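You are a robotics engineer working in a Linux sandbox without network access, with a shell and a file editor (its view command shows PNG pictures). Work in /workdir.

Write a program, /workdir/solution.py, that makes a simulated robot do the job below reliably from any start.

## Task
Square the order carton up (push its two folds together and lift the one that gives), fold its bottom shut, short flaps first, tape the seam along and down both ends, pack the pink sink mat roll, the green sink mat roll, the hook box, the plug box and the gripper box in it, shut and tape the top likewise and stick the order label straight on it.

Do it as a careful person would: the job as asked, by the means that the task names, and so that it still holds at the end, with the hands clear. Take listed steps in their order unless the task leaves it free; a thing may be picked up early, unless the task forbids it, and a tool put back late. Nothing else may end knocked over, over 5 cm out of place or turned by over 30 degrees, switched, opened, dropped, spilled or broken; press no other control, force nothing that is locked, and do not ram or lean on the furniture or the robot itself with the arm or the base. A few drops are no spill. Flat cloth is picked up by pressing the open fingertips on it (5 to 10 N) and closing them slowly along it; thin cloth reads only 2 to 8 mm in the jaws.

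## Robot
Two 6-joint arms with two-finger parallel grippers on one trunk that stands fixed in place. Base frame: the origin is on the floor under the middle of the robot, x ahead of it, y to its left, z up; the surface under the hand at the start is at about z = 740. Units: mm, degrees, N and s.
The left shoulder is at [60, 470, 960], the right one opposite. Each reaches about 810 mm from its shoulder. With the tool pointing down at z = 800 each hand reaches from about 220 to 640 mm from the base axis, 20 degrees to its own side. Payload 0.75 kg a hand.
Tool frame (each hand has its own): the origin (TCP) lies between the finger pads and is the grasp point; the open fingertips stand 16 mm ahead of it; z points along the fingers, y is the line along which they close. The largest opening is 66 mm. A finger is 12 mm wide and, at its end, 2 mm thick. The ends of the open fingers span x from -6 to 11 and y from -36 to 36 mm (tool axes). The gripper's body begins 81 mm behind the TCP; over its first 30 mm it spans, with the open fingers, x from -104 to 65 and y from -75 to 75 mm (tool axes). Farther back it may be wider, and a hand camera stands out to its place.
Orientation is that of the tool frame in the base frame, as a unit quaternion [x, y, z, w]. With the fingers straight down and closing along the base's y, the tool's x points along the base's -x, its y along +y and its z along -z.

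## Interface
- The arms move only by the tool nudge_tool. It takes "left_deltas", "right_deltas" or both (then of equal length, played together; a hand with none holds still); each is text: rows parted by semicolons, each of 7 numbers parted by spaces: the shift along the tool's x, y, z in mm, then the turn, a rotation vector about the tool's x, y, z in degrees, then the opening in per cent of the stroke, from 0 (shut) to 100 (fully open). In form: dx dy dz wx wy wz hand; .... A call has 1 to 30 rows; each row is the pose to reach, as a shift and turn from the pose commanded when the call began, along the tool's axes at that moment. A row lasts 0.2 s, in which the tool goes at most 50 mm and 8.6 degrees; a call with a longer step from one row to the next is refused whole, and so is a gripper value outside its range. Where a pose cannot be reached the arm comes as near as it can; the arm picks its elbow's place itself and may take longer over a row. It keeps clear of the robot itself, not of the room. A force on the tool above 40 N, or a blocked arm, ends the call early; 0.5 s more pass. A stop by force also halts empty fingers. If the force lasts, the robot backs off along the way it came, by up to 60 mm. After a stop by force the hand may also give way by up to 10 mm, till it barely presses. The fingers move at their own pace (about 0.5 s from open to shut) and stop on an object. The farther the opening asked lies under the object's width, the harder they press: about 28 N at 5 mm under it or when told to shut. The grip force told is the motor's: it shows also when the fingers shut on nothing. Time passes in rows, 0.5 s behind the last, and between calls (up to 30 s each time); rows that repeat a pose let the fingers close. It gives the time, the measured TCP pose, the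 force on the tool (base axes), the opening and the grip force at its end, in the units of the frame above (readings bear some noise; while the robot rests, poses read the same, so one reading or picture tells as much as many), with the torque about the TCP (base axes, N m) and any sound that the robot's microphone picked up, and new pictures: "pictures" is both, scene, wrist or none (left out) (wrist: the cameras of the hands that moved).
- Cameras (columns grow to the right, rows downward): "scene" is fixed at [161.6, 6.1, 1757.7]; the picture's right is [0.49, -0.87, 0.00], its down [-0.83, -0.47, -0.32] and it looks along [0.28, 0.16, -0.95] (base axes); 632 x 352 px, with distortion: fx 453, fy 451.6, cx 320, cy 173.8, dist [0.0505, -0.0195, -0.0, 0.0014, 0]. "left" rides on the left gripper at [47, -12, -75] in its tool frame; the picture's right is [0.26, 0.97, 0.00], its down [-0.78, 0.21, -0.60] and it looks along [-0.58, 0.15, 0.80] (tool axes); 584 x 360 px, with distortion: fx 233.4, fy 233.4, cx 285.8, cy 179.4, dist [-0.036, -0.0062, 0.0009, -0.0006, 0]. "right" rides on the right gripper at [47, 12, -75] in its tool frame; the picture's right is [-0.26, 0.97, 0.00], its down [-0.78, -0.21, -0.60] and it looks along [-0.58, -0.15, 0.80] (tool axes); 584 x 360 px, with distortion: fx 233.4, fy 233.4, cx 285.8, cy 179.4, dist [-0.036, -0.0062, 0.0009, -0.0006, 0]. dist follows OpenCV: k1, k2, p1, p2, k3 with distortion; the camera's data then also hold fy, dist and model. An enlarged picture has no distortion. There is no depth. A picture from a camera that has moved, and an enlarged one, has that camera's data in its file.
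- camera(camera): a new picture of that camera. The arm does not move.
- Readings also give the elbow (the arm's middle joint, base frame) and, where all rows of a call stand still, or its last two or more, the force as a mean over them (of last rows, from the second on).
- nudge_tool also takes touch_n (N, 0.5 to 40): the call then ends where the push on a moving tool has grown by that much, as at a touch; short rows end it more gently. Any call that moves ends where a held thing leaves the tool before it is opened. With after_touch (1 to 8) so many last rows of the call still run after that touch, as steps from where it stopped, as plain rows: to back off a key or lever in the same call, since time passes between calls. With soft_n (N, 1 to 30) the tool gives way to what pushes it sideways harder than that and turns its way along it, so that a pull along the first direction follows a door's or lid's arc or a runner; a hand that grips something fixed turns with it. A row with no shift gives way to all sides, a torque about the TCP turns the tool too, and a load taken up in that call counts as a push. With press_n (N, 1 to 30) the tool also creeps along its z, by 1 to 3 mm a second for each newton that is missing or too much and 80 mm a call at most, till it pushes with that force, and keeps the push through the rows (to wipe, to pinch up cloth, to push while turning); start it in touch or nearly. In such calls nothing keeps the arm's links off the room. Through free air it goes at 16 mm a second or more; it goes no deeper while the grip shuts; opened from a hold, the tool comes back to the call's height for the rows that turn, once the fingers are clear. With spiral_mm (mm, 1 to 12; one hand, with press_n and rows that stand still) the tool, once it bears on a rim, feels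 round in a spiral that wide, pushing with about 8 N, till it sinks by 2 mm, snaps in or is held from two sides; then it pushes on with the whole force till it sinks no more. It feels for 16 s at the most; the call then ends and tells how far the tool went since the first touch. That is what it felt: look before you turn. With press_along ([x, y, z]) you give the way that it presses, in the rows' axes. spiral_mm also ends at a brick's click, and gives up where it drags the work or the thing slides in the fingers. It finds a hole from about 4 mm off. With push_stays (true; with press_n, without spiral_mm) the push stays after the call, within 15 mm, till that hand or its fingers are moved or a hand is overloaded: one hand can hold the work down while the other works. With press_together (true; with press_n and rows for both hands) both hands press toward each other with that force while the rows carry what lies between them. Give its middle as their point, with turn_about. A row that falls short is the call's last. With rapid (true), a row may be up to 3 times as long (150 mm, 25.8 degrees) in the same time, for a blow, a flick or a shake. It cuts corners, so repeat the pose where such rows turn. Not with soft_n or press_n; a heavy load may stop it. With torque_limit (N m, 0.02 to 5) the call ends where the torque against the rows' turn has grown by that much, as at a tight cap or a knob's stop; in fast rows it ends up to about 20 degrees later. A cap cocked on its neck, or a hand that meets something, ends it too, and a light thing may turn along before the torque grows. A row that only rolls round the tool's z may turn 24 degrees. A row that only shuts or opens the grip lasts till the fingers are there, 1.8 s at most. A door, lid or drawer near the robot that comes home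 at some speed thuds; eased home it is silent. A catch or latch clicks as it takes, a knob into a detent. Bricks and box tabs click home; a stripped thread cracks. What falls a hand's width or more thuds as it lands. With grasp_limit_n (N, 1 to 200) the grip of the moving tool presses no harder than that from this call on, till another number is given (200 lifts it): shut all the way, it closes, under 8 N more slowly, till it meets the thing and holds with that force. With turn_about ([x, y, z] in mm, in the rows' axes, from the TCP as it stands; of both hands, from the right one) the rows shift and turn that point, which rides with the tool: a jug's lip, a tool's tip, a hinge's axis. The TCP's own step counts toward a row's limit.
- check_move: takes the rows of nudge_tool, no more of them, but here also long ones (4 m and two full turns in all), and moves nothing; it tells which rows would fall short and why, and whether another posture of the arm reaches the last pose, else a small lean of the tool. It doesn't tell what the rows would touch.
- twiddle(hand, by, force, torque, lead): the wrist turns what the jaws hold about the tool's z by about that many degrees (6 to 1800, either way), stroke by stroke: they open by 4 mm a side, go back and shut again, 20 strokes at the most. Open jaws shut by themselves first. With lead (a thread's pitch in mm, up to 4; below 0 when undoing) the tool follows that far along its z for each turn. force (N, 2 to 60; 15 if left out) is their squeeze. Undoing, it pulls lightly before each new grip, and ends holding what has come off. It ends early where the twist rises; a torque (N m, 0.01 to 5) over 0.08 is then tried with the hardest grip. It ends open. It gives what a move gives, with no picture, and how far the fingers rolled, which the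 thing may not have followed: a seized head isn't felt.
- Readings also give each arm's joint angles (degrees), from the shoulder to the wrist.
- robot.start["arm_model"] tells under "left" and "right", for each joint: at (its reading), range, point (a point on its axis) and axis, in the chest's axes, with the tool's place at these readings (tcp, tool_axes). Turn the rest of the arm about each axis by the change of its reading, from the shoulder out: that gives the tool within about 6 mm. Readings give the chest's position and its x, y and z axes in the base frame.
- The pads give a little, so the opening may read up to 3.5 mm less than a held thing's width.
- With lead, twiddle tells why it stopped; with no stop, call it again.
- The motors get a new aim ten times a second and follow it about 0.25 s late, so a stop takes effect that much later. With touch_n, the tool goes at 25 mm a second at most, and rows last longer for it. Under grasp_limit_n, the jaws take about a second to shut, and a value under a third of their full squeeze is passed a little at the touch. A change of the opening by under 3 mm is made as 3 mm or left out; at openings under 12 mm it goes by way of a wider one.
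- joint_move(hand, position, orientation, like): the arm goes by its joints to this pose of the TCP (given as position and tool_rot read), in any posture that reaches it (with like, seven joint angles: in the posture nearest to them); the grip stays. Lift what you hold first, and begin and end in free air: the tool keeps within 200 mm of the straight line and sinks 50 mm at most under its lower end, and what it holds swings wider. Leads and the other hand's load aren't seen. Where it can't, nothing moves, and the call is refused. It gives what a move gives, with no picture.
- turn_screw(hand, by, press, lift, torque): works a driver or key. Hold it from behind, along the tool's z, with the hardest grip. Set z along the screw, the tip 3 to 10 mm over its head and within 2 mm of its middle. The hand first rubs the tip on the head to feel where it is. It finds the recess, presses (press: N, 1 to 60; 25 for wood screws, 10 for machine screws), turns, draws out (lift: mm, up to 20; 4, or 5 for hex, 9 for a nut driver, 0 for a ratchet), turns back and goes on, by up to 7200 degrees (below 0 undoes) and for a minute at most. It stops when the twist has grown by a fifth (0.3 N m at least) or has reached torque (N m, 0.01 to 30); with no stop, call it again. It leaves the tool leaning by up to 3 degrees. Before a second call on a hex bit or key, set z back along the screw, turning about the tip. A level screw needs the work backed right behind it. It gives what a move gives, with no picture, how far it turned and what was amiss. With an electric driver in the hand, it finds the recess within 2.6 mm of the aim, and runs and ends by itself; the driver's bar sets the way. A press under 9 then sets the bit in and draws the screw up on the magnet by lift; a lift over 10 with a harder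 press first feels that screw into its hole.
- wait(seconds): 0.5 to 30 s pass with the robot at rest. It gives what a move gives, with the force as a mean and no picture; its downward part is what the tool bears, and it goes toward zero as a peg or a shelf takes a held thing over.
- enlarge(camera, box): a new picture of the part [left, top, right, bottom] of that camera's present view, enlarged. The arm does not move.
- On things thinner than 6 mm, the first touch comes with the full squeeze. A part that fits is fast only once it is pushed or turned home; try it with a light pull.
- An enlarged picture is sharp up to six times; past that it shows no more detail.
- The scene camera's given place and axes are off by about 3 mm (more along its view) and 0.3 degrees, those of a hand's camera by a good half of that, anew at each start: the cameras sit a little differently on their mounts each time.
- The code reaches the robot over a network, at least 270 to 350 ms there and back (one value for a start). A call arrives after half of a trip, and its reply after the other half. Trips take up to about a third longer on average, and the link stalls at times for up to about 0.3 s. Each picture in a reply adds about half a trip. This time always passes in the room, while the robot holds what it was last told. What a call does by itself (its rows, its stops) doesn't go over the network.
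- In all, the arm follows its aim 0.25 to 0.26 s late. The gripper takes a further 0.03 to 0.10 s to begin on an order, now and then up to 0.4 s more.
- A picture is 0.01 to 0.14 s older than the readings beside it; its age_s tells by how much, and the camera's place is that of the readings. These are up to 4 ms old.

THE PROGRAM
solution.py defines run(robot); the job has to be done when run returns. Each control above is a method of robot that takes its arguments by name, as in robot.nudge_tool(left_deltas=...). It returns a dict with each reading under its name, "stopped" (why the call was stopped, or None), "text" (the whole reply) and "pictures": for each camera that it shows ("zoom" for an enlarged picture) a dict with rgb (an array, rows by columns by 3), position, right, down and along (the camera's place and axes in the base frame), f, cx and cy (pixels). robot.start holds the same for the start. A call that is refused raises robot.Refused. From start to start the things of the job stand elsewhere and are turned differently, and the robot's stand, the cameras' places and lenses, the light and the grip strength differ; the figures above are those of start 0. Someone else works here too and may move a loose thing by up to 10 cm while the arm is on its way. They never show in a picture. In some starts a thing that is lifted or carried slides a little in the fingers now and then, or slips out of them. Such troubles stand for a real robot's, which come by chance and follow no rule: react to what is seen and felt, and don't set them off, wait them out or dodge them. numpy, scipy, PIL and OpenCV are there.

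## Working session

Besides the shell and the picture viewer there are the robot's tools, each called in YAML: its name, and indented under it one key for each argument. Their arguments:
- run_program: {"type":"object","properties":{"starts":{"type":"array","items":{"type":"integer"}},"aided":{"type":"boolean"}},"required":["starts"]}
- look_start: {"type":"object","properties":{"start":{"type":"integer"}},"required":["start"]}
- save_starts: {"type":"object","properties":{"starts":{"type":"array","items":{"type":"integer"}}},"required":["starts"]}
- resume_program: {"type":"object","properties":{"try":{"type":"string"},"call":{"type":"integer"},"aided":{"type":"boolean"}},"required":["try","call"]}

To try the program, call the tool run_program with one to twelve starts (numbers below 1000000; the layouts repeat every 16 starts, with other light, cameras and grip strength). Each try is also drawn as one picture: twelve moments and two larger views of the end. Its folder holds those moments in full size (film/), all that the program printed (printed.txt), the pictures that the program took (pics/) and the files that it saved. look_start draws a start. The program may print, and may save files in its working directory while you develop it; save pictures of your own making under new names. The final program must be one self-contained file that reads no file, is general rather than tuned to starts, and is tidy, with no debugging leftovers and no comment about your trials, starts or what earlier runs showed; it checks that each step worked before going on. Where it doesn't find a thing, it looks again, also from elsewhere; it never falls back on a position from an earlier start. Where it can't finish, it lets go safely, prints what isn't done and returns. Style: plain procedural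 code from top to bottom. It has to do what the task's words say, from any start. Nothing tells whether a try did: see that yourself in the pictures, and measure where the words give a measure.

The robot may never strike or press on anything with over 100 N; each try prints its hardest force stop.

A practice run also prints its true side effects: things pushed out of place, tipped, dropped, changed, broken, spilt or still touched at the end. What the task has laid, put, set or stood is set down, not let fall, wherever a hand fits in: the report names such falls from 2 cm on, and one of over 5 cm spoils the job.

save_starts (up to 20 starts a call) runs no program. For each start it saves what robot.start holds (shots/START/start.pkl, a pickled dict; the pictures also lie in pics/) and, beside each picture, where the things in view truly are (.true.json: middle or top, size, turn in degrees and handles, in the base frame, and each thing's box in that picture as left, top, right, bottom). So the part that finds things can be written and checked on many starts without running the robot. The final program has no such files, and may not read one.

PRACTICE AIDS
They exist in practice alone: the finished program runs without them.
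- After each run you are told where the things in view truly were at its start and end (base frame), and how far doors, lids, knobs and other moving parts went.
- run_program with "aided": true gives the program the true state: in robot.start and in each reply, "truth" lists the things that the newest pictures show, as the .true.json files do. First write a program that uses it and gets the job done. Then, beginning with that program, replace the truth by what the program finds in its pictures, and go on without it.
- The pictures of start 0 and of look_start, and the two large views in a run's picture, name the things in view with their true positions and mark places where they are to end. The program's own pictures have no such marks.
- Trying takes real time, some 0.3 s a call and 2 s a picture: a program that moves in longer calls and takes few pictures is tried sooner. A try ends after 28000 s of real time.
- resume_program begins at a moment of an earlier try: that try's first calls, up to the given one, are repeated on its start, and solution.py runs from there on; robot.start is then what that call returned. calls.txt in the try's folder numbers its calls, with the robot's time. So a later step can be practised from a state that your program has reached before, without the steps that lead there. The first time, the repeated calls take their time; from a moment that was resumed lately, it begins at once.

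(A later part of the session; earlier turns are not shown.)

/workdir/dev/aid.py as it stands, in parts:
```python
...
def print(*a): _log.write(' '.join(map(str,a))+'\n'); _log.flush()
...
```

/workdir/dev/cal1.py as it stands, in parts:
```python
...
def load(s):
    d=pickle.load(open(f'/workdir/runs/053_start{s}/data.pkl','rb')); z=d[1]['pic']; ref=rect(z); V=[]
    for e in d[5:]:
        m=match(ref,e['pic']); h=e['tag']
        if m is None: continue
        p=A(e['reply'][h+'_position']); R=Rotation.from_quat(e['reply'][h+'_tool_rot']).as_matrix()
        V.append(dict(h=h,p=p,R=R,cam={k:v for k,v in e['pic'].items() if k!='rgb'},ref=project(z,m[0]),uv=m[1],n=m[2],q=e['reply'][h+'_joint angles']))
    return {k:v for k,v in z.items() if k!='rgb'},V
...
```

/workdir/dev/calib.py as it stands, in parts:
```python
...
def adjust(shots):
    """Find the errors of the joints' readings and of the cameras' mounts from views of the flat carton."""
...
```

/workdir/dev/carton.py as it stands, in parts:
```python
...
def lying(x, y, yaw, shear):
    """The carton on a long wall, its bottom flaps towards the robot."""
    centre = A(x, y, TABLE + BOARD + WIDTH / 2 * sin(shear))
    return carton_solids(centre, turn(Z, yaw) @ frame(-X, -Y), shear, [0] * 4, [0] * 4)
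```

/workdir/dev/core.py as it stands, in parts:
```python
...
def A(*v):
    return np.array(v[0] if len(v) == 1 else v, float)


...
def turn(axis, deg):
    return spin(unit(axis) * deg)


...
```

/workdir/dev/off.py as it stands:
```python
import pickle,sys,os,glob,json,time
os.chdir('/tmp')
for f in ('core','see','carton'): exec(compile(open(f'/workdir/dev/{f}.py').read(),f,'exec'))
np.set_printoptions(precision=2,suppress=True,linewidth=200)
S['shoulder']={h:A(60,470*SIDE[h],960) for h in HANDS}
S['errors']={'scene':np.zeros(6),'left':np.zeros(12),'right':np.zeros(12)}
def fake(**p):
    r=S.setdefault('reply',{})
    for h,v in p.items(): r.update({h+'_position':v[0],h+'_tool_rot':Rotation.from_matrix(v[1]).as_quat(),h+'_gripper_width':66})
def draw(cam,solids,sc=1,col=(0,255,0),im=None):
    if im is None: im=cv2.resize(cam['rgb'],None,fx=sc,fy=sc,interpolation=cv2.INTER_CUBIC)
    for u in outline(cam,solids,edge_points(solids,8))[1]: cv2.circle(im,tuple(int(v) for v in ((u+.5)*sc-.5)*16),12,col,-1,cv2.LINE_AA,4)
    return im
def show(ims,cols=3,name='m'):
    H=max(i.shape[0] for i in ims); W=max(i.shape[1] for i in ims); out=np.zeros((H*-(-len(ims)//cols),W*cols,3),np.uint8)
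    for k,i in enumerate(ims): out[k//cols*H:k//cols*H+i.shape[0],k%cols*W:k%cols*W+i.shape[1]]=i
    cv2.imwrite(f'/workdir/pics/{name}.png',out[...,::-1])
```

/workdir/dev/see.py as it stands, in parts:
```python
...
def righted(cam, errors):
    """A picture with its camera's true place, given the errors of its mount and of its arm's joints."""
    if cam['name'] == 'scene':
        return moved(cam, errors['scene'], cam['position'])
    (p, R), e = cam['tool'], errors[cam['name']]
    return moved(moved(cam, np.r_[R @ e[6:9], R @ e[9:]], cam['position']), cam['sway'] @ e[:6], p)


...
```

run_program:
  starts: [0,1,2,3,4,5,6,7,9,11,13,15]
  aided: true

```text
start 0: the program ran to its end; ended at 106 s after 42 calls; force stops 0; side effects: none; picture: runs/054_start0/film.png
truly, at the start (base frame, mm): sink mat roll middle [434.0, 317.0, 760.0], turned -169.0 degrees; order carton inside top [395.0, 120.0, 828.0], turned -90.0 degrees; sink mat roll middle [459.0, 410.0, 760.0], turned 176.0 degrees; hook box middle [349.0, -274.0, 757.0], turned 10.0 degrees; plug box middle [463.0, -256.0, 757.0], turned -83.0 degrees; gripper box middle [543.0, -245.0, 755.0], turned 88.0 degrees; order label middle [657.0, 324.0, 815.0], turned -77.0 degrees; order carton left bottom flap middle [350.0, 155.0, 749.0], turned to 0.0 degrees (shut 90.0, open 0.0); order carton back bottom flap middle [346.0, -50.0, 752.0], turned to 0.0 degrees (shut 90.0, open 0.0); order carton left wall middle [440.0, 155.0, 749.0], turned to 2.0 degrees (shut 90.0, open 0.0); order carton front bottom flap middle [346.0, 120.0, 742.0], turned to 0.0 degrees (shut 90.0, open 0.0); order carton back wall middle [440.0, -50.0, 752.0], turned to 178.0 degrees (shut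 90.0, open 0.0); order carton left top flap middle [530.0, 155.0, 749.0], turned to 0.0 degrees (shut 90.0, open 0.0); order carton front top flap middle [534.0, 120.0, 742.0], turned to 0.0 degrees (shut 90.0, open 0.0); order carton back top flap middle [534.0, -50.0, 752.0], turned to 0.0 degrees (shut 90.0, open 0.0); stock tape roll middle [430.0, 530.0, 764.0], turned -90.0 degrees
truly, at the end (base frame, mm): order carton middle [440.0, 120.0, 742.0], turned -90.0 degrees; sink mat roll middle [434.0, 317.0, 760.0], turned -169.0 degrees; order carton inside top [395.0, 120.0, 828.0], turned -90.0 degrees; sink mat roll middle [459.0, 410.0, 760.0], turned 176.0 degrees; hook box middle [349.0, -274.0, 757.0], turned 10.0 degrees; plug box middle [463.0, -256.0, 757.0], turned -83.0 degrees; gripper box middle [543.0, -245.0, 755.0], turned 88.0 degrees; order label middle [657.0, 324.0, 815.0], turned -77.0 degrees; door lever middle [139.0, 672.0, 1021.0], turned to -0.0 degrees (shut 0.0, open 40.0); stock tape roll middle [430.0, 530.0, 764.0], turned -90.0 degrees; red tape gun middle [468.0, -403.0, 769.0], turned 3.0 degrees
truly, parts that move: order carton left bottom flap turns from 90 (shut) to 0 (open) degrees: 0 at the start, 0 to 0 on the way, 0 at the end; order carton back bottom flap turns from 90 (shut) to 0 (open) degrees: 0 at the start, 0 to 0 on the way, 0 at the end; order carton left wall turns from 90 (shut) to 0 (open) degrees: 2 at the start, 2 to 2 on the way, 2 at the end; order carton front bottom flap turns from 90 (shut) to 0 (open) degrees: 0 at the start, 0 to 0 on the way, 0 at the end; order carton back wall turns from 90 (shut) to 0 (open) degrees: 178 at the start, 178 to 178 on the way, 178 at the end; order carton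 left top flap turns from 90 (shut) to 0 (open) degrees: 0 at the start, 0 to 0 on the way, 0 at the end; order carton front top flap turns from 90 (shut) to 0 (open) degrees: 0 at the start, 0 to 0 on the way, 0 at the end; order carton back top flap turns from 90 (shut) to 0 (open) degrees: 0 at the start, 0 to 0 on the way, 0 at the end

start 1: the program ran to its end; ended at 108 s after 42 calls; force stops 0; side effects: none; picture: runs/054_start1/film.png
truly, at the start (base frame, mm): sink mat roll middle [464.0, 300.0, 760.0], turned -169.0 degrees; order carton inside top [351.0, 92.0, 828.0], turned -93.0 degrees; sink mat roll middle [426.0, 419.0, 760.0], turned 2.0 degrees; hook box middle [350.0, -241.0, 757.0], turned -23.0 degrees; plug box middle [447.0, -239.0, 757.0], turned -1.0 degrees; gripper box middle [533.0, -231.0, 755.0], turned 5.0 degrees; order label middle [645.0, 316.0, 815.0], turned -77.0 degrees; order carton back bottom flap middle [294.0, -75.0, 752.0], turned to 0.0 degrees (shut 90.0, open 0.0); order carton back wall middle [388.0, -80.0, 752.0], turned to 178.0 degrees (shut 90.0, open 0.0); order carton back top flap middle [482.0, -84.0, 752.0], turned to 0.0 degrees (shut 90.0, open 0.0); order carton left bottom flap middle [308.0, 129.0, 749.0], turned to 0.0 degrees (shut 90.0, open 0.0); order carton front bottom flap middle [302.0, 94.0, 742.0], turned to 0.0 degrees (shut 90.0, open 0.0); order carton left wall middle [397.0, 125.0, 749.0], turned to 2.0 degrees (shut 90.0, open 0.0); order carton front top flap middle [490.0, 86.0, 742.0], turned to 0.0 degrees (shut 90.0, open 0.0); order carton left top flap middle [487.0, 121.0, 749.0], turned to 0.0 degrees (shut 90.0, open 0.0); red tape gun middle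 [454.0, -369.0, 769.0], turned -5.0 degrees
truly, at the end (base frame, mm): order carton middle [396.0, 90.0, 742.0], turned -93.0 degrees; sink mat roll middle [464.0, 300.0, 760.0], turned -169.0 degrees; order carton inside top [351.0, 92.0, 828.0], turned -93.0 degrees; sink mat roll middle [426.0, 419.0, 760.0], turned 2.0 degrees; hook box middle [350.0, -241.0, 757.0], turned -23.0 degrees; plug box middle [447.0, -239.0, 757.0], turned -1.0 degrees; gripper box middle [533.0, -231.0, 755.0], turned 5.0 degrees; order label middle [645.0, 316.0, 815.0], turned -77.0 degrees; door lever middle [139.0, 672.0, 1021.0], turned to -0.0 degrees (shut 0.0, open 40.0); stock tape roll middle [430.0, 530.0, 764.0], turned -90.0 degrees; red tape gun middle [454.0, -369.0, 769.0], turned -5.0 degrees
truly, parts that move: order carton back bottom flap turns from 90 (shut) to 0 (open) degrees: 0 at the start, 0 to 0 on the way, 0 at the end; order carton back wall turns from 90 (shut) to 0 (open) degrees: 178 at the start, 178 to 178 on the way, 178 at the end; order carton back top flap turns from 90 (shut) to 0 (open) degrees: 0 at the start, 0 to 0 on the way, 0 at the end; order carton left bottom flap turns from 90 (shut) to 0 (open) degrees: 0 at the start, 0 to 0 on the way, 0 at the end; order carton front bottom flap turns from 90 (shut) to 0 (open) degrees: 0 at the start, 0 to 0 on the way, 0 at the end; order carton left wall turns from 90 (shut) to 0 (open) degrees: 2 at the start, 2 to 2 on the way, 2 at the end; order carton front top flap turns from 90 (shut) to 0 (open) degrees: 0 at the start, 0 to 0 on the way, 0 at the end; order carton left top flap turns from 90 (shut) to 0 (open) degrees: 0 at the start, 0 to 0 on the way, 0 at the end

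start 2: the program ran to its end; ended at 106 s after 42 calls; force stops 0; side effects: none; picture: runs/054_start2/film.png
truly, at the start (base frame, mm): order carton middle [440.0, 120.0, 742.0], turned -90.0 degrees; sink mat roll middle [400.0, 328.0, 760.0], turned 179.0 degrees; order carton inside top [395.0, 120.0, 828.0], turned -90.0 degrees; sink mat roll middle [410.0, 385.0, 760.0], turned 0.0 degrees; hook box middle [345.0, -230.0, 757.0], turned 0.0 degrees; plug box middle [440.0, -230.0, 757.0], turned 0.0 degrees; gripper box middle [518.0, -221.0, 755.0], turned 173.0 degrees; order label middle [620.0, 330.0, 815.0], turned -90.0 degrees; order carton back bottom flap middle [346.0, -50.0, 752.0], turned to 0.0 degrees (shut 90.0, open 0.0); order carton back wall middle [440.0, -50.0, 752.0], turned to 178.0 degrees (shut 90.0, open 0.0); order carton back top flap middle [534.0, -50.0, 752.0], turned to 0.0 degrees (shut 90.0, open 0.0); order carton front bottom flap middle [346.0, 120.0, 742.0], turned to 0.0 degrees (shut 90.0, open 0.0); order carton left bottom flap middle [350.0, 155.0, 749.0], turned to 0.0 degrees (shut 90.0, open 0.0); order carton left wall middle [440.0, 155.0, 749.0], turned to 2.0 degrees (shut 90.0, open 0.0); stock tape roll middle [430.0, 530.0, 764.0], turned -90.0 degrees; label feeder middle [646.0, 330.0, 777.0], turned -90.0 degrees
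truly, at the end (base frame, mm): order carton middle [440.0, 120.0, 742.0], turned -90.0 degrees; sink mat roll middle [400.0, 328.0, 760.0], turned 179.0 degrees; order carton inside top [395.0, 120.0, 828.0], turned -90.0 degrees; sink mat roll middle [410.0, 385.0, 760.0], turned 0.0 degrees; hook box middle [345.0, -230.0, 757.0], turned 0.0 degrees; plug box middle [440.0, -230.0, 757.0], turned 0.0 degrees; gripper box middle [518.0, -221.0, 755.0], turned 173.0 degrees; order label middle [620.0, 330.0, 815.0], turned -90.0 degrees; door lever middle [139.0, 672.0, 1021.0], turned to -0.0 degrees (shut 0.0, open 40.0); stock tape roll middle [430.0, 530.0, 764.0], turned -90.0 degrees; red tape gun middle [458.0, -358.0, 769.0], turned 5.0 degrees
truly, parts that move: order carton back bottom flap turns from 90 (shut) to 0 (open) degrees: 0 at the start, 0 to 0 on the way, 0 at the end; order carton back wall turns from 90 (shut) to 0 (open) degrees: 178 at the start, 178 to 178 on the way, 178 at the end; order carton back top flap turns from 90 (shut) to 0 (open) degrees: 0 at the start, 0 to 0 on the way, 0 at the end; order carton front bottom flap turns from 90 (shut) to 0 (open) degrees: 0 at the start, 0 to 0 on the way, 0 at the end; order carton left bottom flap turns from 90 (shut) to 0 (open) degrees: 0 at the start, 0 to 0 on the way, 0 at the end; order carton left wall turns from 90 (shut) to 0 (open) degrees: 2 at the start, 2 to 2 on the way, 2 at the end; door lever turns from 0 (shut) to 40 (open) degrees: -0 at the start, -0 to -0 on the way, -0 at the end; order carton left top flap turns from 90 (shut) to 0 (open) degrees: 0 at the start, 0 to 0 on the way, 0 at the end

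start 3: the program ran to its end; ended at 108 s after 42 calls; force stops 0; side effects: none; picture: runs/054_start3/film.png
truly, at the start (base frame, mm): sink mat roll middle [410.0, 310.0, 760.0], turned 0.0 degrees; order carton inside top [395.0, 120.0, 828.0], turned -90.0 degrees; sink mat roll middle [410.0, 385.0, 760.0], turned 0.0 degrees; hook box middle [295.0, -224.0, 757.0], turned 79.0 degrees; plug box middle [440.0, -230.0, 757.0], turned 0.0 degrees; gripper box middle [561.0, -235.0, 755.0], turned -12.0 degrees; order label middle [620.0, 330.0, 815.0], turned -90.0 degrees; order carton back bottom flap middle [346.0, -50.0, 752.0], turned to 0.0 degrees (shut 90.0, open 0.0); order carton left bottom flap middle [350.0, 155.0, 749.0], turned to 0.0 degrees (shut 90.0, open 0.0); order carton front bottom flap middle [346.0, 120.0, 742.0], turned to 0.0 degrees (shut 90.0, open 0.0); order carton back wall middle [440.0, -50.0, 752.0], turned to 178.0 degrees (shut 90.0, open 0.0); order carton left wall middle [440.0, 155.0, 749.0], turned to 2.0 degrees (shut 90.0, open 0.0); order carton left top flap middle [530.0, 155.0, 749.0], turned to 0.0 degrees (shut 90.0, open 0.0); order carton back top flap middle [534.0, -50.0, 752.0], turned to 0.0 degrees (shut 90.0, open 0.0); order carton front top flap middle [534.0, 120.0, 742.0], turned to 0.0 degrees (shut 90.0, open 0.0); red tape gun middle [458.0, -358.0, 769.0], turned 5.0 degrees
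truly, at the end (base frame, mm): order carton middle [440.0, 120.0, 742.0], turned -90.0 degrees; sink mat roll middle [410.0, 310.0, 760.0], turned 0.0 degrees; order carton inside top [395.0, 120.0, 828.0], turned -90.0 degrees; sink mat roll middle [410.0, 385.0, 760.0], turned 0.0 degrees; hook box middle [295.0, -224.0, 757.0], turned 79.0 degrees; plug box middle [440.0, -230.0, 757.0], turned 0.0 degrees; gripper box middle [561.0, -235.0, 755.0], turned -12.0 degrees; order label middle [620.0, 330.0, 815.0], turned -90.0 degrees; door lever middle [139.0, 672.0, 1021.0], turned to -0.0 degrees (shut 0.0, open 40.0); stock tape roll middle [430.0, 530.0, 764.0], turned -90.0 degrees; red tape gun middle [458.0, -358.0, 769.0], turned 5.0 degrees
truly, parts that move: order carton back bottom flap turns from 90 (shut) to 0 (open) degrees: 0 at the start, 0 to 0 on the way, 0 at the end; order carton left bottom flap turns from 90 (shut) to 0 (open) degrees: 0 at the start, 0 to 0 on the way, 0 at the end; order carton front bottom flap turns from 90 (shut) to 0 (open) degrees: 0 at the start, 0 to 0 on the way, 0 at the end; order carton back wall turns from 90 (shut) to 0 (open) degrees: 178 at the start, 178 to 178 on the way, 178 at the end; order carton left wall turns from 90 (shut) to 0 (open) degrees: 2 at the start, 2 to 2 on the way, 2 at the end; order carton left top flap turns from 90 (shut) to 0 (open) degrees: 0 at the start, 0 to 0 on the way, 0 at the end; order carton back top flap turns from 90 (shut) to 0 (open) degrees: 0 at the start, 0 to 0 on the way, 0 at the end; order carton front top flap turns from 90 (shut) to 0 (open) degrees: 0 at the start, 0 to 0 on the way, 0 at the end

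start 4: the program ran to its end; ended at 107 s after 42 calls; force stops 0; side effects: none; picture: runs/054_start4/film.png
truly, at the start (base frame, mm): order carton middle [440.0, 120.0, 742.0], turned -90.0 degrees; sink mat roll middle [410.0, 310.0, 760.0], turned 0.0 degrees; order carton inside top [395.0, 120.0, 828.0], turned -90.0 degrees; sink mat roll middle [446.0, 405.0, 760.0], turned 162.0 degrees; hook box middle [345.0, -230.0, 757.0], turned 0.0 degrees; plug box middle [460.0, -238.0, 757.0], turned 88.0 degrees; gripper box middle [547.0, -227.0, 755.0], turned -174.0 degrees; order label middle [620.0, 330.0, 815.0], turned -90.0 degrees; order carton back bottom flap middle [346.0, -50.0, 752.0], turned to 0.0 degrees (shut 90.0, open 0.0); order carton back wall middle [440.0, -50.0, 752.0], turned to 178.0 degrees (shut 90.0, open 0.0); order carton back top flap middle [534.0, -50.0, 752.0], turned to 0.0 degrees (shut 90.0, open 0.0); order carton front bottom flap middle [346.0, 120.0, 742.0], turned to 0.0 degrees (shut 90.0, open 0.0); order carton left bottom flap middle [350.0, 155.0, 749.0], turned to 0.0 degrees (shut 90.0, open 0.0); order carton left wall middle [440.0, 155.0, 749.0], turned to 2.0 degrees (shut 90.0, open 0.0); stock tape roll middle [430.0, 530.0, 764.0], turned -90.0 degrees; order carton left top flap middle [530.0, 155.0, 749.0], turned to 0.0 degrees (shut 90.0, open 0.0)
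truly, at the end (base frame, mm): order carton middle [440.0, 120.0, 742.0], turned -90.0 degrees; sink mat roll middle [410.0, 310.0, 760.0], turned 0.0 degrees; order carton inside top [395.0, 120.0, 828.0], turned -90.0 degrees; sink mat roll middle [446.0, 405.0, 760.0], turned 162.0 degrees; hook box middle [345.0, -230.0, 757.0], turned 0.0 degrees; plug box middle [460.0, -238.0, 757.0], turned 88.0 degrees; gripper box middle [547.0, -227.0, 755.0], turned -174.0 degrees; order label middle [620.0, 330.0, 815.0], turned -90.0 degrees; door lever middle [139.0, 672.0, 1021.0], turned to -0.0 degrees (shut 0.0, open 40.0); stock tape roll middle [430.0, 530.0, 764.0], turned -90.0 degrees; red tape gun middle [459.0, -358.0, 769.0], turned 5.0 degrees
truly, parts that move: order carton back bottom flap turns from 90 (shut) to 0 (open) degrees: 0 at the start, 0 to 0 on the way, 0 at the end; order carton back wall turns from 90 (shut) to 0 (open) degrees: 178 at the start, 178 to 178 on the way, 178 at the end; order carton back top flap turns from 90 (shut) to 0 (open) degrees: 0 at the start, 0 to 0 on the way, 0 at the end; order carton front bottom flap turns from 90 (shut) to 0 (open) degrees: 0 at the start, 0 to 0 on the way, 0 at the end; order carton left bottom flap turns from 90 (shut) to 0 (open) degrees: 0 at the start, 0 to 0 on the way, 0 at the end; order carton left wall turns from 90 (shut) to 0 (open) degrees: 2 at the start, 2 to 2 on the way, 2 at the end; order carton left top flap turns from 90 (shut) to 0 (open) degrees: 0 at the start, 0 to 0 on the way, 0 at the end; order carton front top flap turns from 90 (shut) to 0 (open) degrees: 0 at the start, 0 to 0 on the way, 0 at the end

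start 5: the program ran to its end; ended at 108 s after 42 calls; force stops 0; side effects: none; picture: runs/054_start5/film.png
truly, at the start (base frame, mm): sink mat roll middle [510.0, 293.0, 760.0], turned -5.0 degrees; order carton inside top [356.0, 105.0, 828.0], turned -85.0 degrees; sink mat roll middle [503.0, 373.0, 760.0], turned 5.0 degrees; hook box middle [347.0, -226.0, 757.0], turned 8.0 degrees; plug box middle [450.0, -229.0, 757.0], turned 22.0 degrees; gripper box middle [541.0, -266.0, 755.0], turned 25.0 degrees; order label middle [687.0, 328.0, 815.0], turned -90.0 degrees; order carton back bottom flap middle [321.0, -68.0, 752.0], turned to 0.0 degrees (shut 90.0, open 0.0); order carton back wall middle [415.0, -60.0, 752.0], turned to 178.0 degrees (shut 90.0, open 0.0); order carton left wall middle [398.0, 144.0, 749.0], turned to 2.0 degrees (shut 90.0, open 0.0); order carton left bottom flap middle [308.0, 136.0, 749.0], turned to 0.0 degrees (shut 90.0, open 0.0); order carton front bottom flap middle [307.0, 101.0, 742.0], turned to 0.0 degrees (shut 90.0, open 0.0); order carton left top flap middle [487.0, 151.0, 749.0], turned to 0.0 degrees (shut 90.0, open 0.0); order carton back top flap middle [508.0, -53.0, 752.0], turned to 0.0 degrees (shut 90.0, open 0.0); order carton front top flap middle [494.0, 117.0, 742.0], turned to 0.0 degrees (shut 90.0, open 0.0); stock tape roll middle [430.0, 530.0, 764.0], turned -90.0 degrees
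truly, at the end (base frame, mm): order carton middle [401.0, 109.0, 742.0], turned -85.0 degrees; sink mat roll middle [510.0, 293.0, 760.0], turned -5.0 degrees; order carton inside top [356.0, 105.0, 828.0], turned -85.0 degrees; sink mat roll middle [503.0, 373.0, 760.0], turned 5.0 degrees; hook box middle [347.0, -226.0, 757.0], turned 8.0 degrees; plug box middle [450.0, -229.0, 757.0], turned 22.0 degrees; gripper box middle [541.0, -266.0, 755.0], turned 25.0 degrees; order label middle [687.0, 328.0, 815.0], turned -90.0 degrees; door lever middle [139.0, 672.0, 1021.0], turned to -0.0 degrees (shut 0.0, open 40.0); stock tape roll middle [430.0, 530.0, 764.0], turned -90.0 degrees; red tape gun middle [485.0, -397.0, 769.0], turned 4.0 degrees
truly, parts that move: order carton back bottom flap turns from 90 (shut) to 0 (open) degrees: 0 at the start, 0 to 0 on the way, 0 at the end; order carton back wall turns from 90 (shut) to 0 (open) degrees: 178 at the start, 178 to 178 on the way, 178 at the end; order carton left wall turns from 90 (shut) to 0 (open) degrees: 2 at the start, 2 to 2 on the way, 2 at the end; order carton left bottom flap turns from 90 (shut) to 0 (open) degrees: 0 at the start, 0 to 0 on the way, 0 at the end; order carton front bottom flap turns from 90 (shut) to 0 (open) degrees: 0 at the start, 0 to 0 on the way, 0 at the end; order carton left top flap turns from 90 (shut) to 0 (open) degrees: 0 at the start, 0 to 0 on the way, 0 at the end; order carton back top flap turns from 90 (shut) to 0 (open) degrees: 0 at the start, 0 to 0 on the way, 0 at the end; order carton front top flap turns from 90 (shut) to 0 (open) degrees: 0 at the start, 0 to 0 on the way, 0 at the end

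start 6: the program ran to its end; ended at 108 s after 42 calls; force stops 0; side effects: none; picture: runs/054_start6/film.png
truly, at the start (base frame, mm): sink mat roll middle [372.0, 313.0, 760.0], turned -173.0 degrees; order carton inside top [395.0, 120.0, 828.0], turned -90.0 degrees; sink mat roll middle [410.0, 385.0, 760.0], turned 0.0 degrees; hook box middle [345.0, -230.0, 757.0], turned 0.0 degrees; plug box middle [440.0, -230.0, 757.0], turned 0.0 degrees; gripper box middle [530.0, -230.0, 755.0], turned 0.0 degrees; order label middle [620.0, 330.0, 815.0], turned -90.0 degrees; order carton left bottom flap middle [350.0, 155.0, 749.0], turned to 0.0 degrees (shut 90.0, open 0.0); order carton left wall middle [440.0, 155.0, 749.0], turned to 2.0 degrees (shut 90.0, open 0.0); order carton front bottom flap middle [346.0, 120.0, 742.0], turned to 0.0 degrees (shut 90.0, open 0.0); order carton back bottom flap middle [346.0, -50.0, 752.0], turned to 0.0 degrees (shut 90.0, open 0.0); order carton left top flap middle [530.0, 155.0, 749.0], turned to 0.0 degrees (shut 90.0, open 0.0); order carton front top flap middle [534.0, 120.0, 742.0], turned to 0.0 degrees (shut 90.0, open 0.0); order carton back wall middle [440.0, -50.0, 752.0], turned to 178.0 degrees (shut 90.0, open 0.0); label feeder middle [646.0, 330.0, 777.0], turned -90.0 degrees; order carton back top flap middle [534.0, -50.0, 752.0], turned to 0.0 degrees (shut 90.0, open 0.0)
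truly, at the end (base frame, mm): order carton middle [440.0, 120.0, 742.0], turned -90.0 degrees; sink mat roll middle [372.0, 313.0, 760.0], turned -173.0 degrees; order carton inside top [395.0, 120.0, 828.0], turned -90.0 degrees; sink mat roll middle [410.0, 385.0, 760.0], turned 0.0 degrees; hook box middle [345.0, -230.0, 757.0], turned 0.0 degrees; plug box middle [440.0, -230.0, 757.0], turned 0.0 degrees; gripper box middle [530.0, -230.0, 755.0], turned 0.0 degrees; order label middle [620.0, 330.0, 815.0], turned -90.0 degrees; door lever middle [139.0, 672.0, 1021.0], turned to -0.0 degrees (shut 0.0, open 40.0); stock tape roll middle [430.0, 530.0, 764.0], turned -90.0 degrees; red tape gun middle [458.0, -358.0, 769.0], turned 5.0 degrees
truly, parts that move: order carton left bottom flap turns from 90 (shut) to 0 (open) degrees: 0 at the start, 0 to 0 on the way, 0 at the end; order carton left wall turns from 90 (shut) to 0 (open) degrees: 2 at the start, 2 to 2 on the way, 2 at the end; order carton front bottom flap turns from 90 (shut) to 0 (open) degrees: 0 at the start, 0 to 0 on the way, 0 at the end; order carton back bottom flap turns from 90 (shut) to 0 (open) degrees: 0 at the start, 0 to 0 on the way, 0 at the end; order carton left top flap turns from 90 (shut) to 0 (open) degrees: 0 at the start, 0 to 0 on the way, 0 at the end; order carton front top flap turns from 90 (shut) to 0 (open) degrees: 0 at the start, 0 to 0 on the way, 0 at the end; order carton back wall turns from 90 (shut) to 0 (open) degrees: 178 at the start, 178 to 178 on the way, 178 at the end; order carton back top flap turns from 90 (shut) to 0 (open) degrees: 0 at the start, 0 to 0 on the way, 0 at the end

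start 7: the program ran to its end; ended at 108 s after 42 calls; force stops 0; side effects: none; picture: runs/054_start7/film.png
truly, at the start (base frame, mm): sink mat roll middle [410.0, 310.0, 760.0], turned 0.0 degrees; order carton inside top [395.0, 120.0, 828.0], turned -90.0 degrees; sink mat roll middle [363.0, 403.0, 760.0], turned -174.0 degrees; hook box middle [345.0, -230.0, 757.0], turned 0.0 degrees; plug box middle [440.0, -230.0, 757.0], turned 0.0 degrees; gripper box middle [530.0, -230.0, 755.0], turned 0.0 degrees; order label middle [620.0, 330.0, 815.0], turned -90.0 degrees; order carton left wall middle [440.0, 155.0, 749.0], turned to 2.0 degrees (shut 90.0, open 0.0); order carton left bottom flap middle [350.0, 155.0, 749.0], turned to 0.0 degrees (shut 90.0, open 0.0); order carton left top flap middle [530.0, 155.0, 749.0], turned to 0.0 degrees (shut 90.0, open 0.0); order carton back bottom flap middle [346.0, -50.0, 752.0], turned to 0.0 degrees (shut 90.0, open 0.0); order carton front bottom flap middle [346.0, 120.0, 742.0], turned to 0.0 degrees (shut 90.0, open 0.0); order carton front top flap middle [534.0, 120.0, 742.0], turned to 0.0 degrees (shut 90.0, open 0.0); order carton back wall middle [440.0, -50.0, 752.0], turned to 178.0 degrees (shut 90.0, open 0.0); label feeder middle [646.0, 330.0, 777.0], turned -90.0 degrees; order carton back top flap middle [534.0, -50.0, 752.0], turned to 0.0 degrees (shut 90.0, open 0.0)
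truly, at the end (base frame, mm): order carton middle [440.0, 120.0, 742.0], turned -90.0 degrees; sink mat roll middle [410.0, 310.0, 760.0], turned 0.0 degrees; order carton inside top [395.0, 120.0, 828.0], turned -90.0 degrees; sink mat roll middle [363.0, 403.0, 760.0], turned -174.0 degrees; hook box middle [345.0, -230.0, 757.0], turned 0.0 degrees; plug box middle [440.0, -230.0, 757.0], turned 0.0 degrees; gripper box middle [530.0, -230.0, 755.0], turned 0.0 degrees; order label middle [620.0, 330.0, 815.0], turned -90.0 degrees; door lever middle [139.0, 672.0, 1021.0], turned to -0.0 degrees (shut 0.0, open 40.0); stock tape roll middle [430.0, 530.0, 764.0], turned -90.0 degrees; red tape gun middle [458.0, -358.0, 769.0], turned 5.0 degrees
truly, parts that move: order carton left wall turns from 90 (shut) to 0 (open) degrees: 2 at the start, 2 to 2 on the way, 2 at the end; order carton left bottom flap turns from 90 (shut) to 0 (open) degrees: 0 at the start, 0 to 0 on the way, 0 at the end; order carton left top flap turns from 90 (shut) to 0 (open) degrees: 0 at the start, 0 to 0 on the way, 0 at the end; order carton back bottom flap turns from 90 (shut) to 0 (open) degrees: 0 at the start, 0 to 0 on the way, 0 at the end; order carton front bottom flap turns from 90 (shut) to 0 (open) degrees: 0 at the start, 0 to 0 on the way, 0 at the end; order carton front top flap turns from 90 (shut) to 0 (open) degrees: 0 at the start, 0 to 0 on the way, 0 at the end; order carton back wall turns from 90 (shut) to 0 (open) degrees: 178 at the start, 178 to 178 on the way, 178 at the end; order carton back top flap turns from 90 (shut) to 0 (open) degrees: 0 at the start, 0 to 0 on the way, 0 at the end

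start 9: the program ran to its end; ended at 105 s after 42 calls; force stops 0; side effects: none; picture: runs/054_start9/film.png
truly, at the start (base frame, mm): sink mat roll middle [410.0, 310.0, 760.0], turned 0.0 degrees; order carton inside top [395.0, 120.0, 828.0], turned -90.0 degrees; sink mat roll middle [410.0, 385.0, 760.0], turned 0.0 degrees; hook box middle [323.0, -220.0, 757.0], turned -175.0 degrees; plug box middle [440.0, -230.0, 757.0], turned 0.0 degrees; gripper box middle [530.0, -230.0, 755.0], turned 0.0 degrees; order label middle [620.0, 330.0, 815.0], turned -90.0 degrees; order carton left bottom flap middle [350.0, 155.0, 749.0], turned to 0.0 degrees (shut 90.0, open 0.0); order carton back bottom flap middle [346.0, -50.0, 752.0], turned to 0.0 degrees (shut 90.0, open 0.0); order carton front bottom flap middle [346.0, 120.0, 742.0], turned to 0.0 degrees (shut 90.0, open 0.0); order carton left wall middle [440.0, 155.0, 749.0], turned to 2.0 degrees (shut 90.0, open 0.0); order carton back wall middle [440.0, -50.0, 752.0], turned to 178.0 degrees (shut 90.0, open 0.0); order carton left top flap middle [530.0, 155.0, 749.0], turned to 0.0 degrees (shut 90.0, open 0.0); order carton front top flap middle [534.0, 120.0, 742.0], turned to 0.0 degrees (shut 90.0, open 0.0); order carton back top flap middle [534.0, -50.0, 752.0], turned to 0.0 degrees (shut 90.0, open 0.0)
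truly, at the end (base frame, mm): order carton middle [440.0, 120.0, 742.0], turned -90.0 degrees; sink mat roll middle [410.0, 310.0, 760.0], turned 0.0 degrees; order carton inside top [395.0, 120.0, 828.0], turned -90.0 degrees; sink mat roll middle [410.0, 385.0, 760.0], turned 0.0 degrees; hook box middle [323.0, -220.0, 757.0], turned -175.0 degrees; plug box middle [440.0, -230.0, 757.0], turned 0.0 degrees; gripper box middle [530.0, -230.0, 755.0], turned 0.0 degrees; order label middle [620.0, 330.0, 815.0], turned -90.0 degrees; door lever middle [139.0, 672.0, 1021.0], turned to -0.0 degrees (shut 0.0, open 40.0); stock tape roll middle [430.0, 530.0, 764.0], turned -90.0 degrees; red tape gun middle [458.0, -358.0, 769.0], turned 5.0 degrees
truly, parts that move: order carton left bottom flap turns from 90 (shut) to 0 (open) degrees: 0 at the start, 0 to 0 on the way, 0 at the end; order carton back bottom flap turns from 90 (shut) to 0 (open) degrees: 0 at the start, 0 to 0 on the way, 0 at the end; order carton front bottom flap turns from 90 (shut) to 0 (open) degrees: 0 at the start, 0 to 0 on the way, 0 at the end; order carton left wall turns from 90 (shut) to 0 (open) degrees: 2 at the start, 2 to 2 on the way, 2 at the end; order carton back wall turns from 90 (shut) to 0 (open) degrees: 178 at the start, 178 to 178 on the way, 178 at the end; order carton left top flap turns from 90 (shut) to 0 (open) degrees: 0 at the start, 0 to 0 on the way, 0 at the end; order carton front top flap turns from 90 (shut) to 0 (open) degrees: 0 at the start, 0 to 0 on the way, 0 at the end; order carton back top flap turns from 90 (shut) to 0 (open) degrees: 0 at the start, 0 to 0 on the way, 0 at the end

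start 11: the program ran to its end; ended at 106 s after 42 calls; force stops 0; side effects: none; picture: runs/054_start11/film.png
truly, at the start (base frame, mm): sink mat roll middle [519.0, 307.0, 760.0], turned -176.0 degrees; order carton inside top [412.0, 128.0, 828.0], turned -99.0 degrees; sink mat roll middle [452.0, 393.0, 760.0], turned -2.0 degrees; hook box middle [375.0, -235.0, 757.0], turned -18.0 degrees; plug box middle [500.0, -243.0, 757.0], turned 11.0 degrees; gripper box middle [581.0, -220.0, 755.0], turned -1.0 degrees; order label middle [717.0, 344.0, 815.0], turned -72.0 degrees; order carton back bottom flap middle [337.0, -33.0, 752.0], turned to 0.0 degrees (shut 90.0, open 0.0); order carton back wall middle [430.0, -47.0, 752.0], turned to 178.0 degrees (shut 90.0, open 0.0); order carton back top flap middle [522.0, -62.0, 752.0], turned to 0.0 degrees (shut 90.0, open 0.0); order carton left bottom flap middle [373.0, 169.0, 749.0], turned to 0.0 degrees (shut 90.0, open 0.0); order carton front bottom flap middle [363.0, 135.0, 742.0], turned to 0.0 degrees (shut 90.0, open 0.0); order carton left wall middle [462.0, 155.0, 749.0], turned to 2.0 degrees (shut 90.0, open 0.0); order carton left top flap middle [550.0, 141.0, 749.0], turned to 0.0 degrees (shut 90.0, open 0.0); order carton front top flap middle [549.0, 106.0, 742.0], turned to 0.0 degrees (shut 90.0, open 0.0); red tape gun middle [536.0, -372.0, 769.0], turned 5.0 degrees
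truly, at the end (base frame, mm): order carton middle [456.0, 121.0, 742.0], turned -99.0 degrees; sink mat roll middle [519.0, 307.0, 760.0], turned -176.0 degrees; order carton inside top [412.0, 128.0, 828.0], turned -99.0 degrees; sink mat roll middle [452.0, 393.0, 760.0], turned -2.0 degrees; hook box middle [375.0, -235.0, 757.0], turned -18.0 degrees; plug box middle [500.0, -243.0, 757.0], turned 11.0 degrees; gripper box middle [581.0, -220.0, 755.0], turned -1.0 degrees; order label middle [717.0, 344.0, 815.0], turned -72.0 degrees; door lever middle [189.0, 672.0, 1021.0], turned to -0.0 degrees (shut 0.0, open 40.0); door middle [-100.0, 672.0, 999.0], turned to 0.0 degrees (shut 0.0, open 100.0); stock tape roll middle [480.0, 530.0, 764.0], turned -90.0 degrees
truly, parts that move: order carton back bottom flap turns from 90 (shut) to 0 (open) degrees: 0 at the start, 0 to 0 on the way, 0 at the end; order carton back wall turns from 90 (shut) to 0 (open) degrees: 178 at the start, 178 to 178 on the way, 178 at the end; order carton back top flap turns from 90 (shut) to 0 (open) degrees: 0 at the start, 0 to 0 on the way, 0 at the end; order carton left bottom flap turns from 90 (shut) to 0 (open) degrees: 0 at the start, 0 to 0 on the way, 0 at the end; order carton front bottom flap turns from 90 (shut) to 0 (open) degrees: 0 at the start, 0 to 0 on the way, 0 at the end; order carton left wall turns from 90 (shut) to 0 (open) degrees: 2 at the start, 2 to 2 on the way, 2 at the end; order carton left top flap turns from 90 (shut) to 0 (open) degrees: 0 at the start, 0 to 0 on the way, 0 at the end; order carton front top flap turns from 90 (shut) to 0 (open) degrees: 0 at the start, 0 to 0 on the way, 0 at the end

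start 13: the program ran to its end; ended at 108 s after 42 calls; force stops 0; side effects: none; picture: runs/054_start13/film.png
truly, at the start (base frame, mm): sink mat roll middle [410.0, 310.0, 760.0], turned 0.0 degrees; order carton inside top [395.0, 120.0, 828.0], turned -90.0 degrees; sink mat roll middle [410.0, 385.0, 760.0], turned 0.0 degrees; hook box middle [345.0, -230.0, 757.0], turned 0.0 degrees; plug box middle [440.0, -230.0, 757.0], turned 0.0 degrees; gripper box middle [530.0, -230.0, 755.0], turned 0.0 degrees; order label middle [620.0, 330.0, 815.0], turned -90.0 degrees; order carton back bottom flap middle [346.0, -50.0, 752.0], turned to 0.0 degrees (shut 90.0, open 0.0); order carton back wall middle [440.0, -50.0, 752.0], turned to 178.0 degrees (shut 90.0, open 0.0); order carton back top flap middle [534.0, -50.0, 752.0], turned to 0.0 degrees (shut 90.0, open 0.0); order carton left bottom flap middle [350.0, 155.0, 749.0], turned to 0.0 degrees (shut 90.0, open 0.0); order carton front bottom flap middle [346.0, 120.0, 742.0], turned to 0.0 degrees (shut 90.0, open 0.0); order carton left wall middle [440.0, 155.0, 749.0], turned to 2.0 degrees (shut 90.0, open 0.0); order carton left top flap middle [530.0, 155.0, 749.0], turned to 0.0 degrees (shut 90.0, open 0.0); order carton front top flap middle [534.0, 120.0, 742.0], turned to 0.0 degrees (shut 90.0, open 0.0); red tape gun middle [459.0, -358.0, 769.0], turned 5.0 degrees
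truly, at the end (base frame, mm): order carton middle [440.0, 120.0, 742.0], turned -90.0 degrees; sink mat roll middle [410.0, 310.0, 760.0], turned 0.0 degrees; order carton inside top [395.0, 120.0, 828.0], turned -90.0 degrees; sink mat roll middle [410.0, 385.0, 760.0], turned 0.0 degrees; hook box middle [345.0, -230.0, 757.0], turned 0.0 degrees; plug box middle [440.0, -230.0, 757.0], turned 0.0 degrees; gripper box middle [530.0, -230.0, 755.0], turned 0.0 degrees; order label middle [620.0, 330.0, 815.0], turned -90.0 degrees; door lever middle [139.0, 672.0, 1021.0], turned to -0.0 degrees (shut 0.0, open 40.0); stock tape roll middle [430.0, 530.0, 764.0], turned -90.0 degrees; red tape gun middle [459.0, -358.0, 769.0], turned 5.0 degrees
truly, parts that move: order carton back bottom flap turns from 90 (shut) to 0 (open) degrees: 0 at the start, 0 to 0 on the way, 0 at the end; order carton back wall turns from 90 (shut) to 0 (open) degrees: 178 at the start, 178 to 178 on the way, 178 at the end; order carton back top flap turns from 90 (shut) to 0 (open) degrees: 0 at the start, 0 to 0 on the way, 0 at the end; order carton left bottom flap turns from 90 (shut) to 0 (open) degrees: 0 at the start, 0 to 0 on the way, 0 at the end; order carton front bottom flap turns from 90 (shut) to 0 (open) degrees: 0 at the start, 0 to 0 on the way, 0 at the end; order carton left wall turns from 90 (shut) to 0 (open) degrees: 2 at the start, 2 to 2 on the way, 2 at the end; order carton left top flap turns from 90 (shut) to 0 (open) degrees: 0 at the start, 0 to 0 on the way, 0 at the end; order carton front top flap turns from 90 (shut) to 0 (open) degrees: 0 at the start, 0 to 0 on the way, 0 at the end

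start 15: the program ran to its end; ended at 106 s after 42 calls; force stops 0; side effects: none; picture: runs/054_start15/film.png
truly, at the start (base frame, mm): sink mat roll middle [410.0, 310.0, 760.0], turned 0.0 degrees; order carton inside top [395.0, 120.0, 828.0], turned -90.0 degrees; sink mat roll middle [410.0, 385.0, 760.0], turned 0.0 degrees; hook box middle [345.0, -230.0, 757.0], turned 0.0 degrees; plug box middle [440.0, -230.0, 757.0], turned 0.0 degrees; gripper box middle [530.0, -230.0, 755.0], turned 0.0 degrees; order label middle [620.0, 330.0, 815.0], turned -90.0 degrees; order carton left bottom flap middle [350.0, 155.0, 749.0], turned to 0.0 degrees (shut 90.0, open 0.0); order carton back bottom flap middle [346.0, -50.0, 752.0], turned to 0.0 degrees (shut 90.0, open 0.0); order carton left wall middle [440.0, 155.0, 749.0], turned to 2.0 degrees (shut 90.0, open 0.0); order carton front bottom flap middle [346.0, 120.0, 742.0], turned to 0.0 degrees (shut 90.0, open 0.0); order carton back wall middle [440.0, -50.0, 752.0], turned to 178.0 degrees (shut 90.0, open 0.0); order carton left top flap middle [530.0, 155.0, 749.0], turned to 0.0 degrees (shut 90.0, open 0.0); order carton back top flap middle [534.0, -50.0, 752.0], turned to 0.0 degrees (shut 90.0, open 0.0); order carton front top flap middle [534.0, 120.0, 742.0], turned to 0.0 degrees (shut 90.0, open 0.0); label feeder middle [646.0, 330.0, 777.0], turned -90.0 degrees
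truly, at the end (base frame, mm): order carton middle [440.0, 120.0, 742.0], turned -90.0 degrees; sink mat roll middle [410.0, 310.0, 760.0], turned 0.0 degrees; order carton inside top [395.0, 120.0, 828.0], turned -90.0 degrees; sink mat roll middle [410.0, 385.0, 760.0], turned 0.0 degrees; hook box middle [345.0, -230.0, 757.0], turned 0.0 degrees; plug box middle [440.0, -230.0, 757.0], turned 0.0 degrees; gripper box middle [530.0, -230.0, 755.0], turned 0.0 degrees; order label middle [620.0, 330.0, 815.0], turned -90.0 degrees; door lever middle [139.0, 672.0, 1021.0], turned to -0.0 degrees (shut 0.0, open 40.0); stock tape roll middle [430.0, 530.0, 764.0], turned -90.0 degrees; red tape gun middle [458.0, -358.0, 769.0], turned 5.0 degrees
truly, parts that move: order carton left bottom flap turns from 90 (shut) to 0 (open) degrees: 0 at the start, 0 to 0 on the way, 0 at the end; order carton back bottom flap turns from 90 (shut) to 0 (open) degrees: 0 at the start, 0 to 0 on the way, 0 at the end; order carton left wall turns from 90 (shut) to 0 (open) degrees: 2 at the start, 2 to 2 on the way, 2 at the end; order carton front bottom flap turns from 90 (shut) to 0 (open) degrees: 0 at the start, 0 to 0 on the way, 0 at the end; order carton back wall turns from 90 (shut) to 0 (open) degrees: 178 at the start, 178 to 178 on the way, 178 at the end; order carton left top flap turns from 90 (shut) to 0 (open) degrees: 0 at the start, 0 to 0 on the way, 0 at the end; order carton back top flap turns from 90 (shut) to 0 (open) degrees: 0 at the start, 0 to 0 on the way, 0 at the end; order carton front top flap turns from 90 (shut) to 0 (open) degrees: 0 at the start, 0 to 0 on the way, 0 at the end
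```

```bash
cd /workdir; cat > dev/v1.py <<'E'
exec(open('/workdir/dev/off.py').read()); exec(open('/workdir/dev/calib.py').read())
for s in (0,1,2,3,4,5,6,7,9,11,13,15):
    shots,more,tr=pickle.load(open(f'/workdir/runs/054_start{s}/data.pkl','rb')); Tt={t['name']:t for t in tr}
    t0=time.process_time(); x,e,found=adjust(shots); c=Tt['order carton']; yaw=c['yaw']+90; C=A(c['centre'])+turn(Z,yaw)@A(0,-85,0)
    print(s,'%.1fs'%(time.process_time()-t0),(x[:3]-[*C[:2],yaw]).round(1),'sc',x[3:9].round(1),'L',x[9:15].round(1),'R',x[21:27].round(1),(A(found)*100).round().astype(int))
    pickle.dump(e,open(f'err{s}.pkl','wb'))
    if s==int(sys.argv[1]): show([draw(righted(c,e),lying(*x[:3],2),.8) for c in shots[:12]],4)
E
python3 dev/v1.py 0
```

```text
0 2.4s [-6.8  1.6  0.1] sc [-4.4  0.6 -4.5 -0.   0.4  0.2] L [-0.5  0.1 -0.2  2.   2.5 -2.7] R [ 1.1 -0.2  0.  -2.9  2.  -2.2] [100  94  97  94  98 100  97  87  93 100 100 100  85 100]
1 2.3s [ 1.6 -0.1  0.5] sc [ 1.7 -1.9 -0.5 -0.1 -0.1  0. ] L [ 1.  -0.3  0.2 -2.7 -0.5  0.4] R [-0.6 -0.5  0.8  1.8 -1.3  1.7] [ 69  99  82 100  98  93  67  96  85 100  96  93  76  72]
2 2.4s [1.8 2.2 0.1] sc [-1.7 -1.2  1.  -0.1  0.1  0.1] L [ 0.3  0.2 -0.4 -0.3  0.1 -2.6] R [ 0.9 -0.1 -0.1 -1.9 -0.6 -0.8] [100  96 100  91  98  99  95  84 100 100 100 100  84 100]
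3 2.3s [-1.   1.  -0.1] sc [-1.  -0.2 -1.3  0.   0.1 -0.3] L [ 0.4 -0.1  0.3 -0.7 -0.1  3.3] R [-0.9 -0.2  0.1  2.9  0.2 -1.9] [100  91 100  88  99 100  95  96 100 100  80 100  96 100]
4 2.3s [-3.2  3.1  0.4] sc [-1.  -0.2 -0.6 -0.1 -0.   0. ] L [ 0.5  0.3 -0.2  0.2  2.3  2.6] R [ 0.9  0.4 -0.8 -1.6  1.3  2.9] [ 99 100  95  86  99 100  93  93  94  93  96 100  97  99]
5 2.3s [1.3 7.1 0.5] sc [-1.1  0.6 -3.1  0.   0.1  0.6] L [-0.4  0.2 -0.1  3.9  1.6  0.6] R [ 0.1 -0.4  0.4  2.3 -3.   3.7] [ 95  85 100  95  98  98  74  86  87 100 100 100  74  95]
6 2.3s [ 1.  -1.9 -0.4] sc [ 1.4  0.7  2.   0.3 -0.3 -0.5] L [-0.   0.1  0.  -0.5 -1.3 -2.1] R [-2.2 -0.2  0.2  4.6  1.2  0.7] [ 98  94  98  91  98 100  91  98 100  92  89  93  96  98]
7 2.3s [1.2 4.7 0.3] sc [-3.2  1.1  0.3  0.1  0.3  0.5] L [ 1.  -0.   0.2 -0.7  0.5 -1. ] R [-0.2 -0.7  0.8  2.1 -2.  -3. ] [100  94 100  89  98  99  93  91 100 100 100 100  77 100]
9 2.3s [-6.   3.  -0.1] sc [-2.8  2.1  3.2  0.2  0.1 -0.2] L [-1.3  0.5 -0.4  4.5  2.2 -2.3] R [-0.4 -0.4  0.   1.9  1.8  2.1] [100  89  97  98 100  99  97  89  95 100 100 100  79 100]
11 2.2s [-0.1  1.5 -0.2] sc [-1.7 -2.2  0.5 -0.1  0.1 -0.2] L [-1.5  0.3 -0.3  3.8 -0.3  2.1] R [-0.5 -0.4  0.3  1.1  0.6 -0.5] [ 76  81 100  98  96 100  74  95  87  96  95  89  96  76]
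13 2.3s [ 2.8 -1.3  0. ] sc [-0.8 -2.6  3.7 -0.1  0.  -0.3] L [ 0.7  0.1 -0.4 -1.9  0.2  1.9] R [ 0.9 -0.6  0.4 -2.6 -0.7 -1.4] [100  81 100 100  98 100  98  95  98 100 100 100  72 100]
15 2.3s [-1.7 -1.5 -0.4] sc [ 1.2 -0.1 -1.4  0.1 -0.2 -0.5] L [-1.6  0.3 -0.1  3.1 -0.8 -1.1] R [-0.  -0.6  0.9 -0.4  0.2  0.2] [100  87 100 100  99 100  94  88 100 100 100 100  83 100]
```

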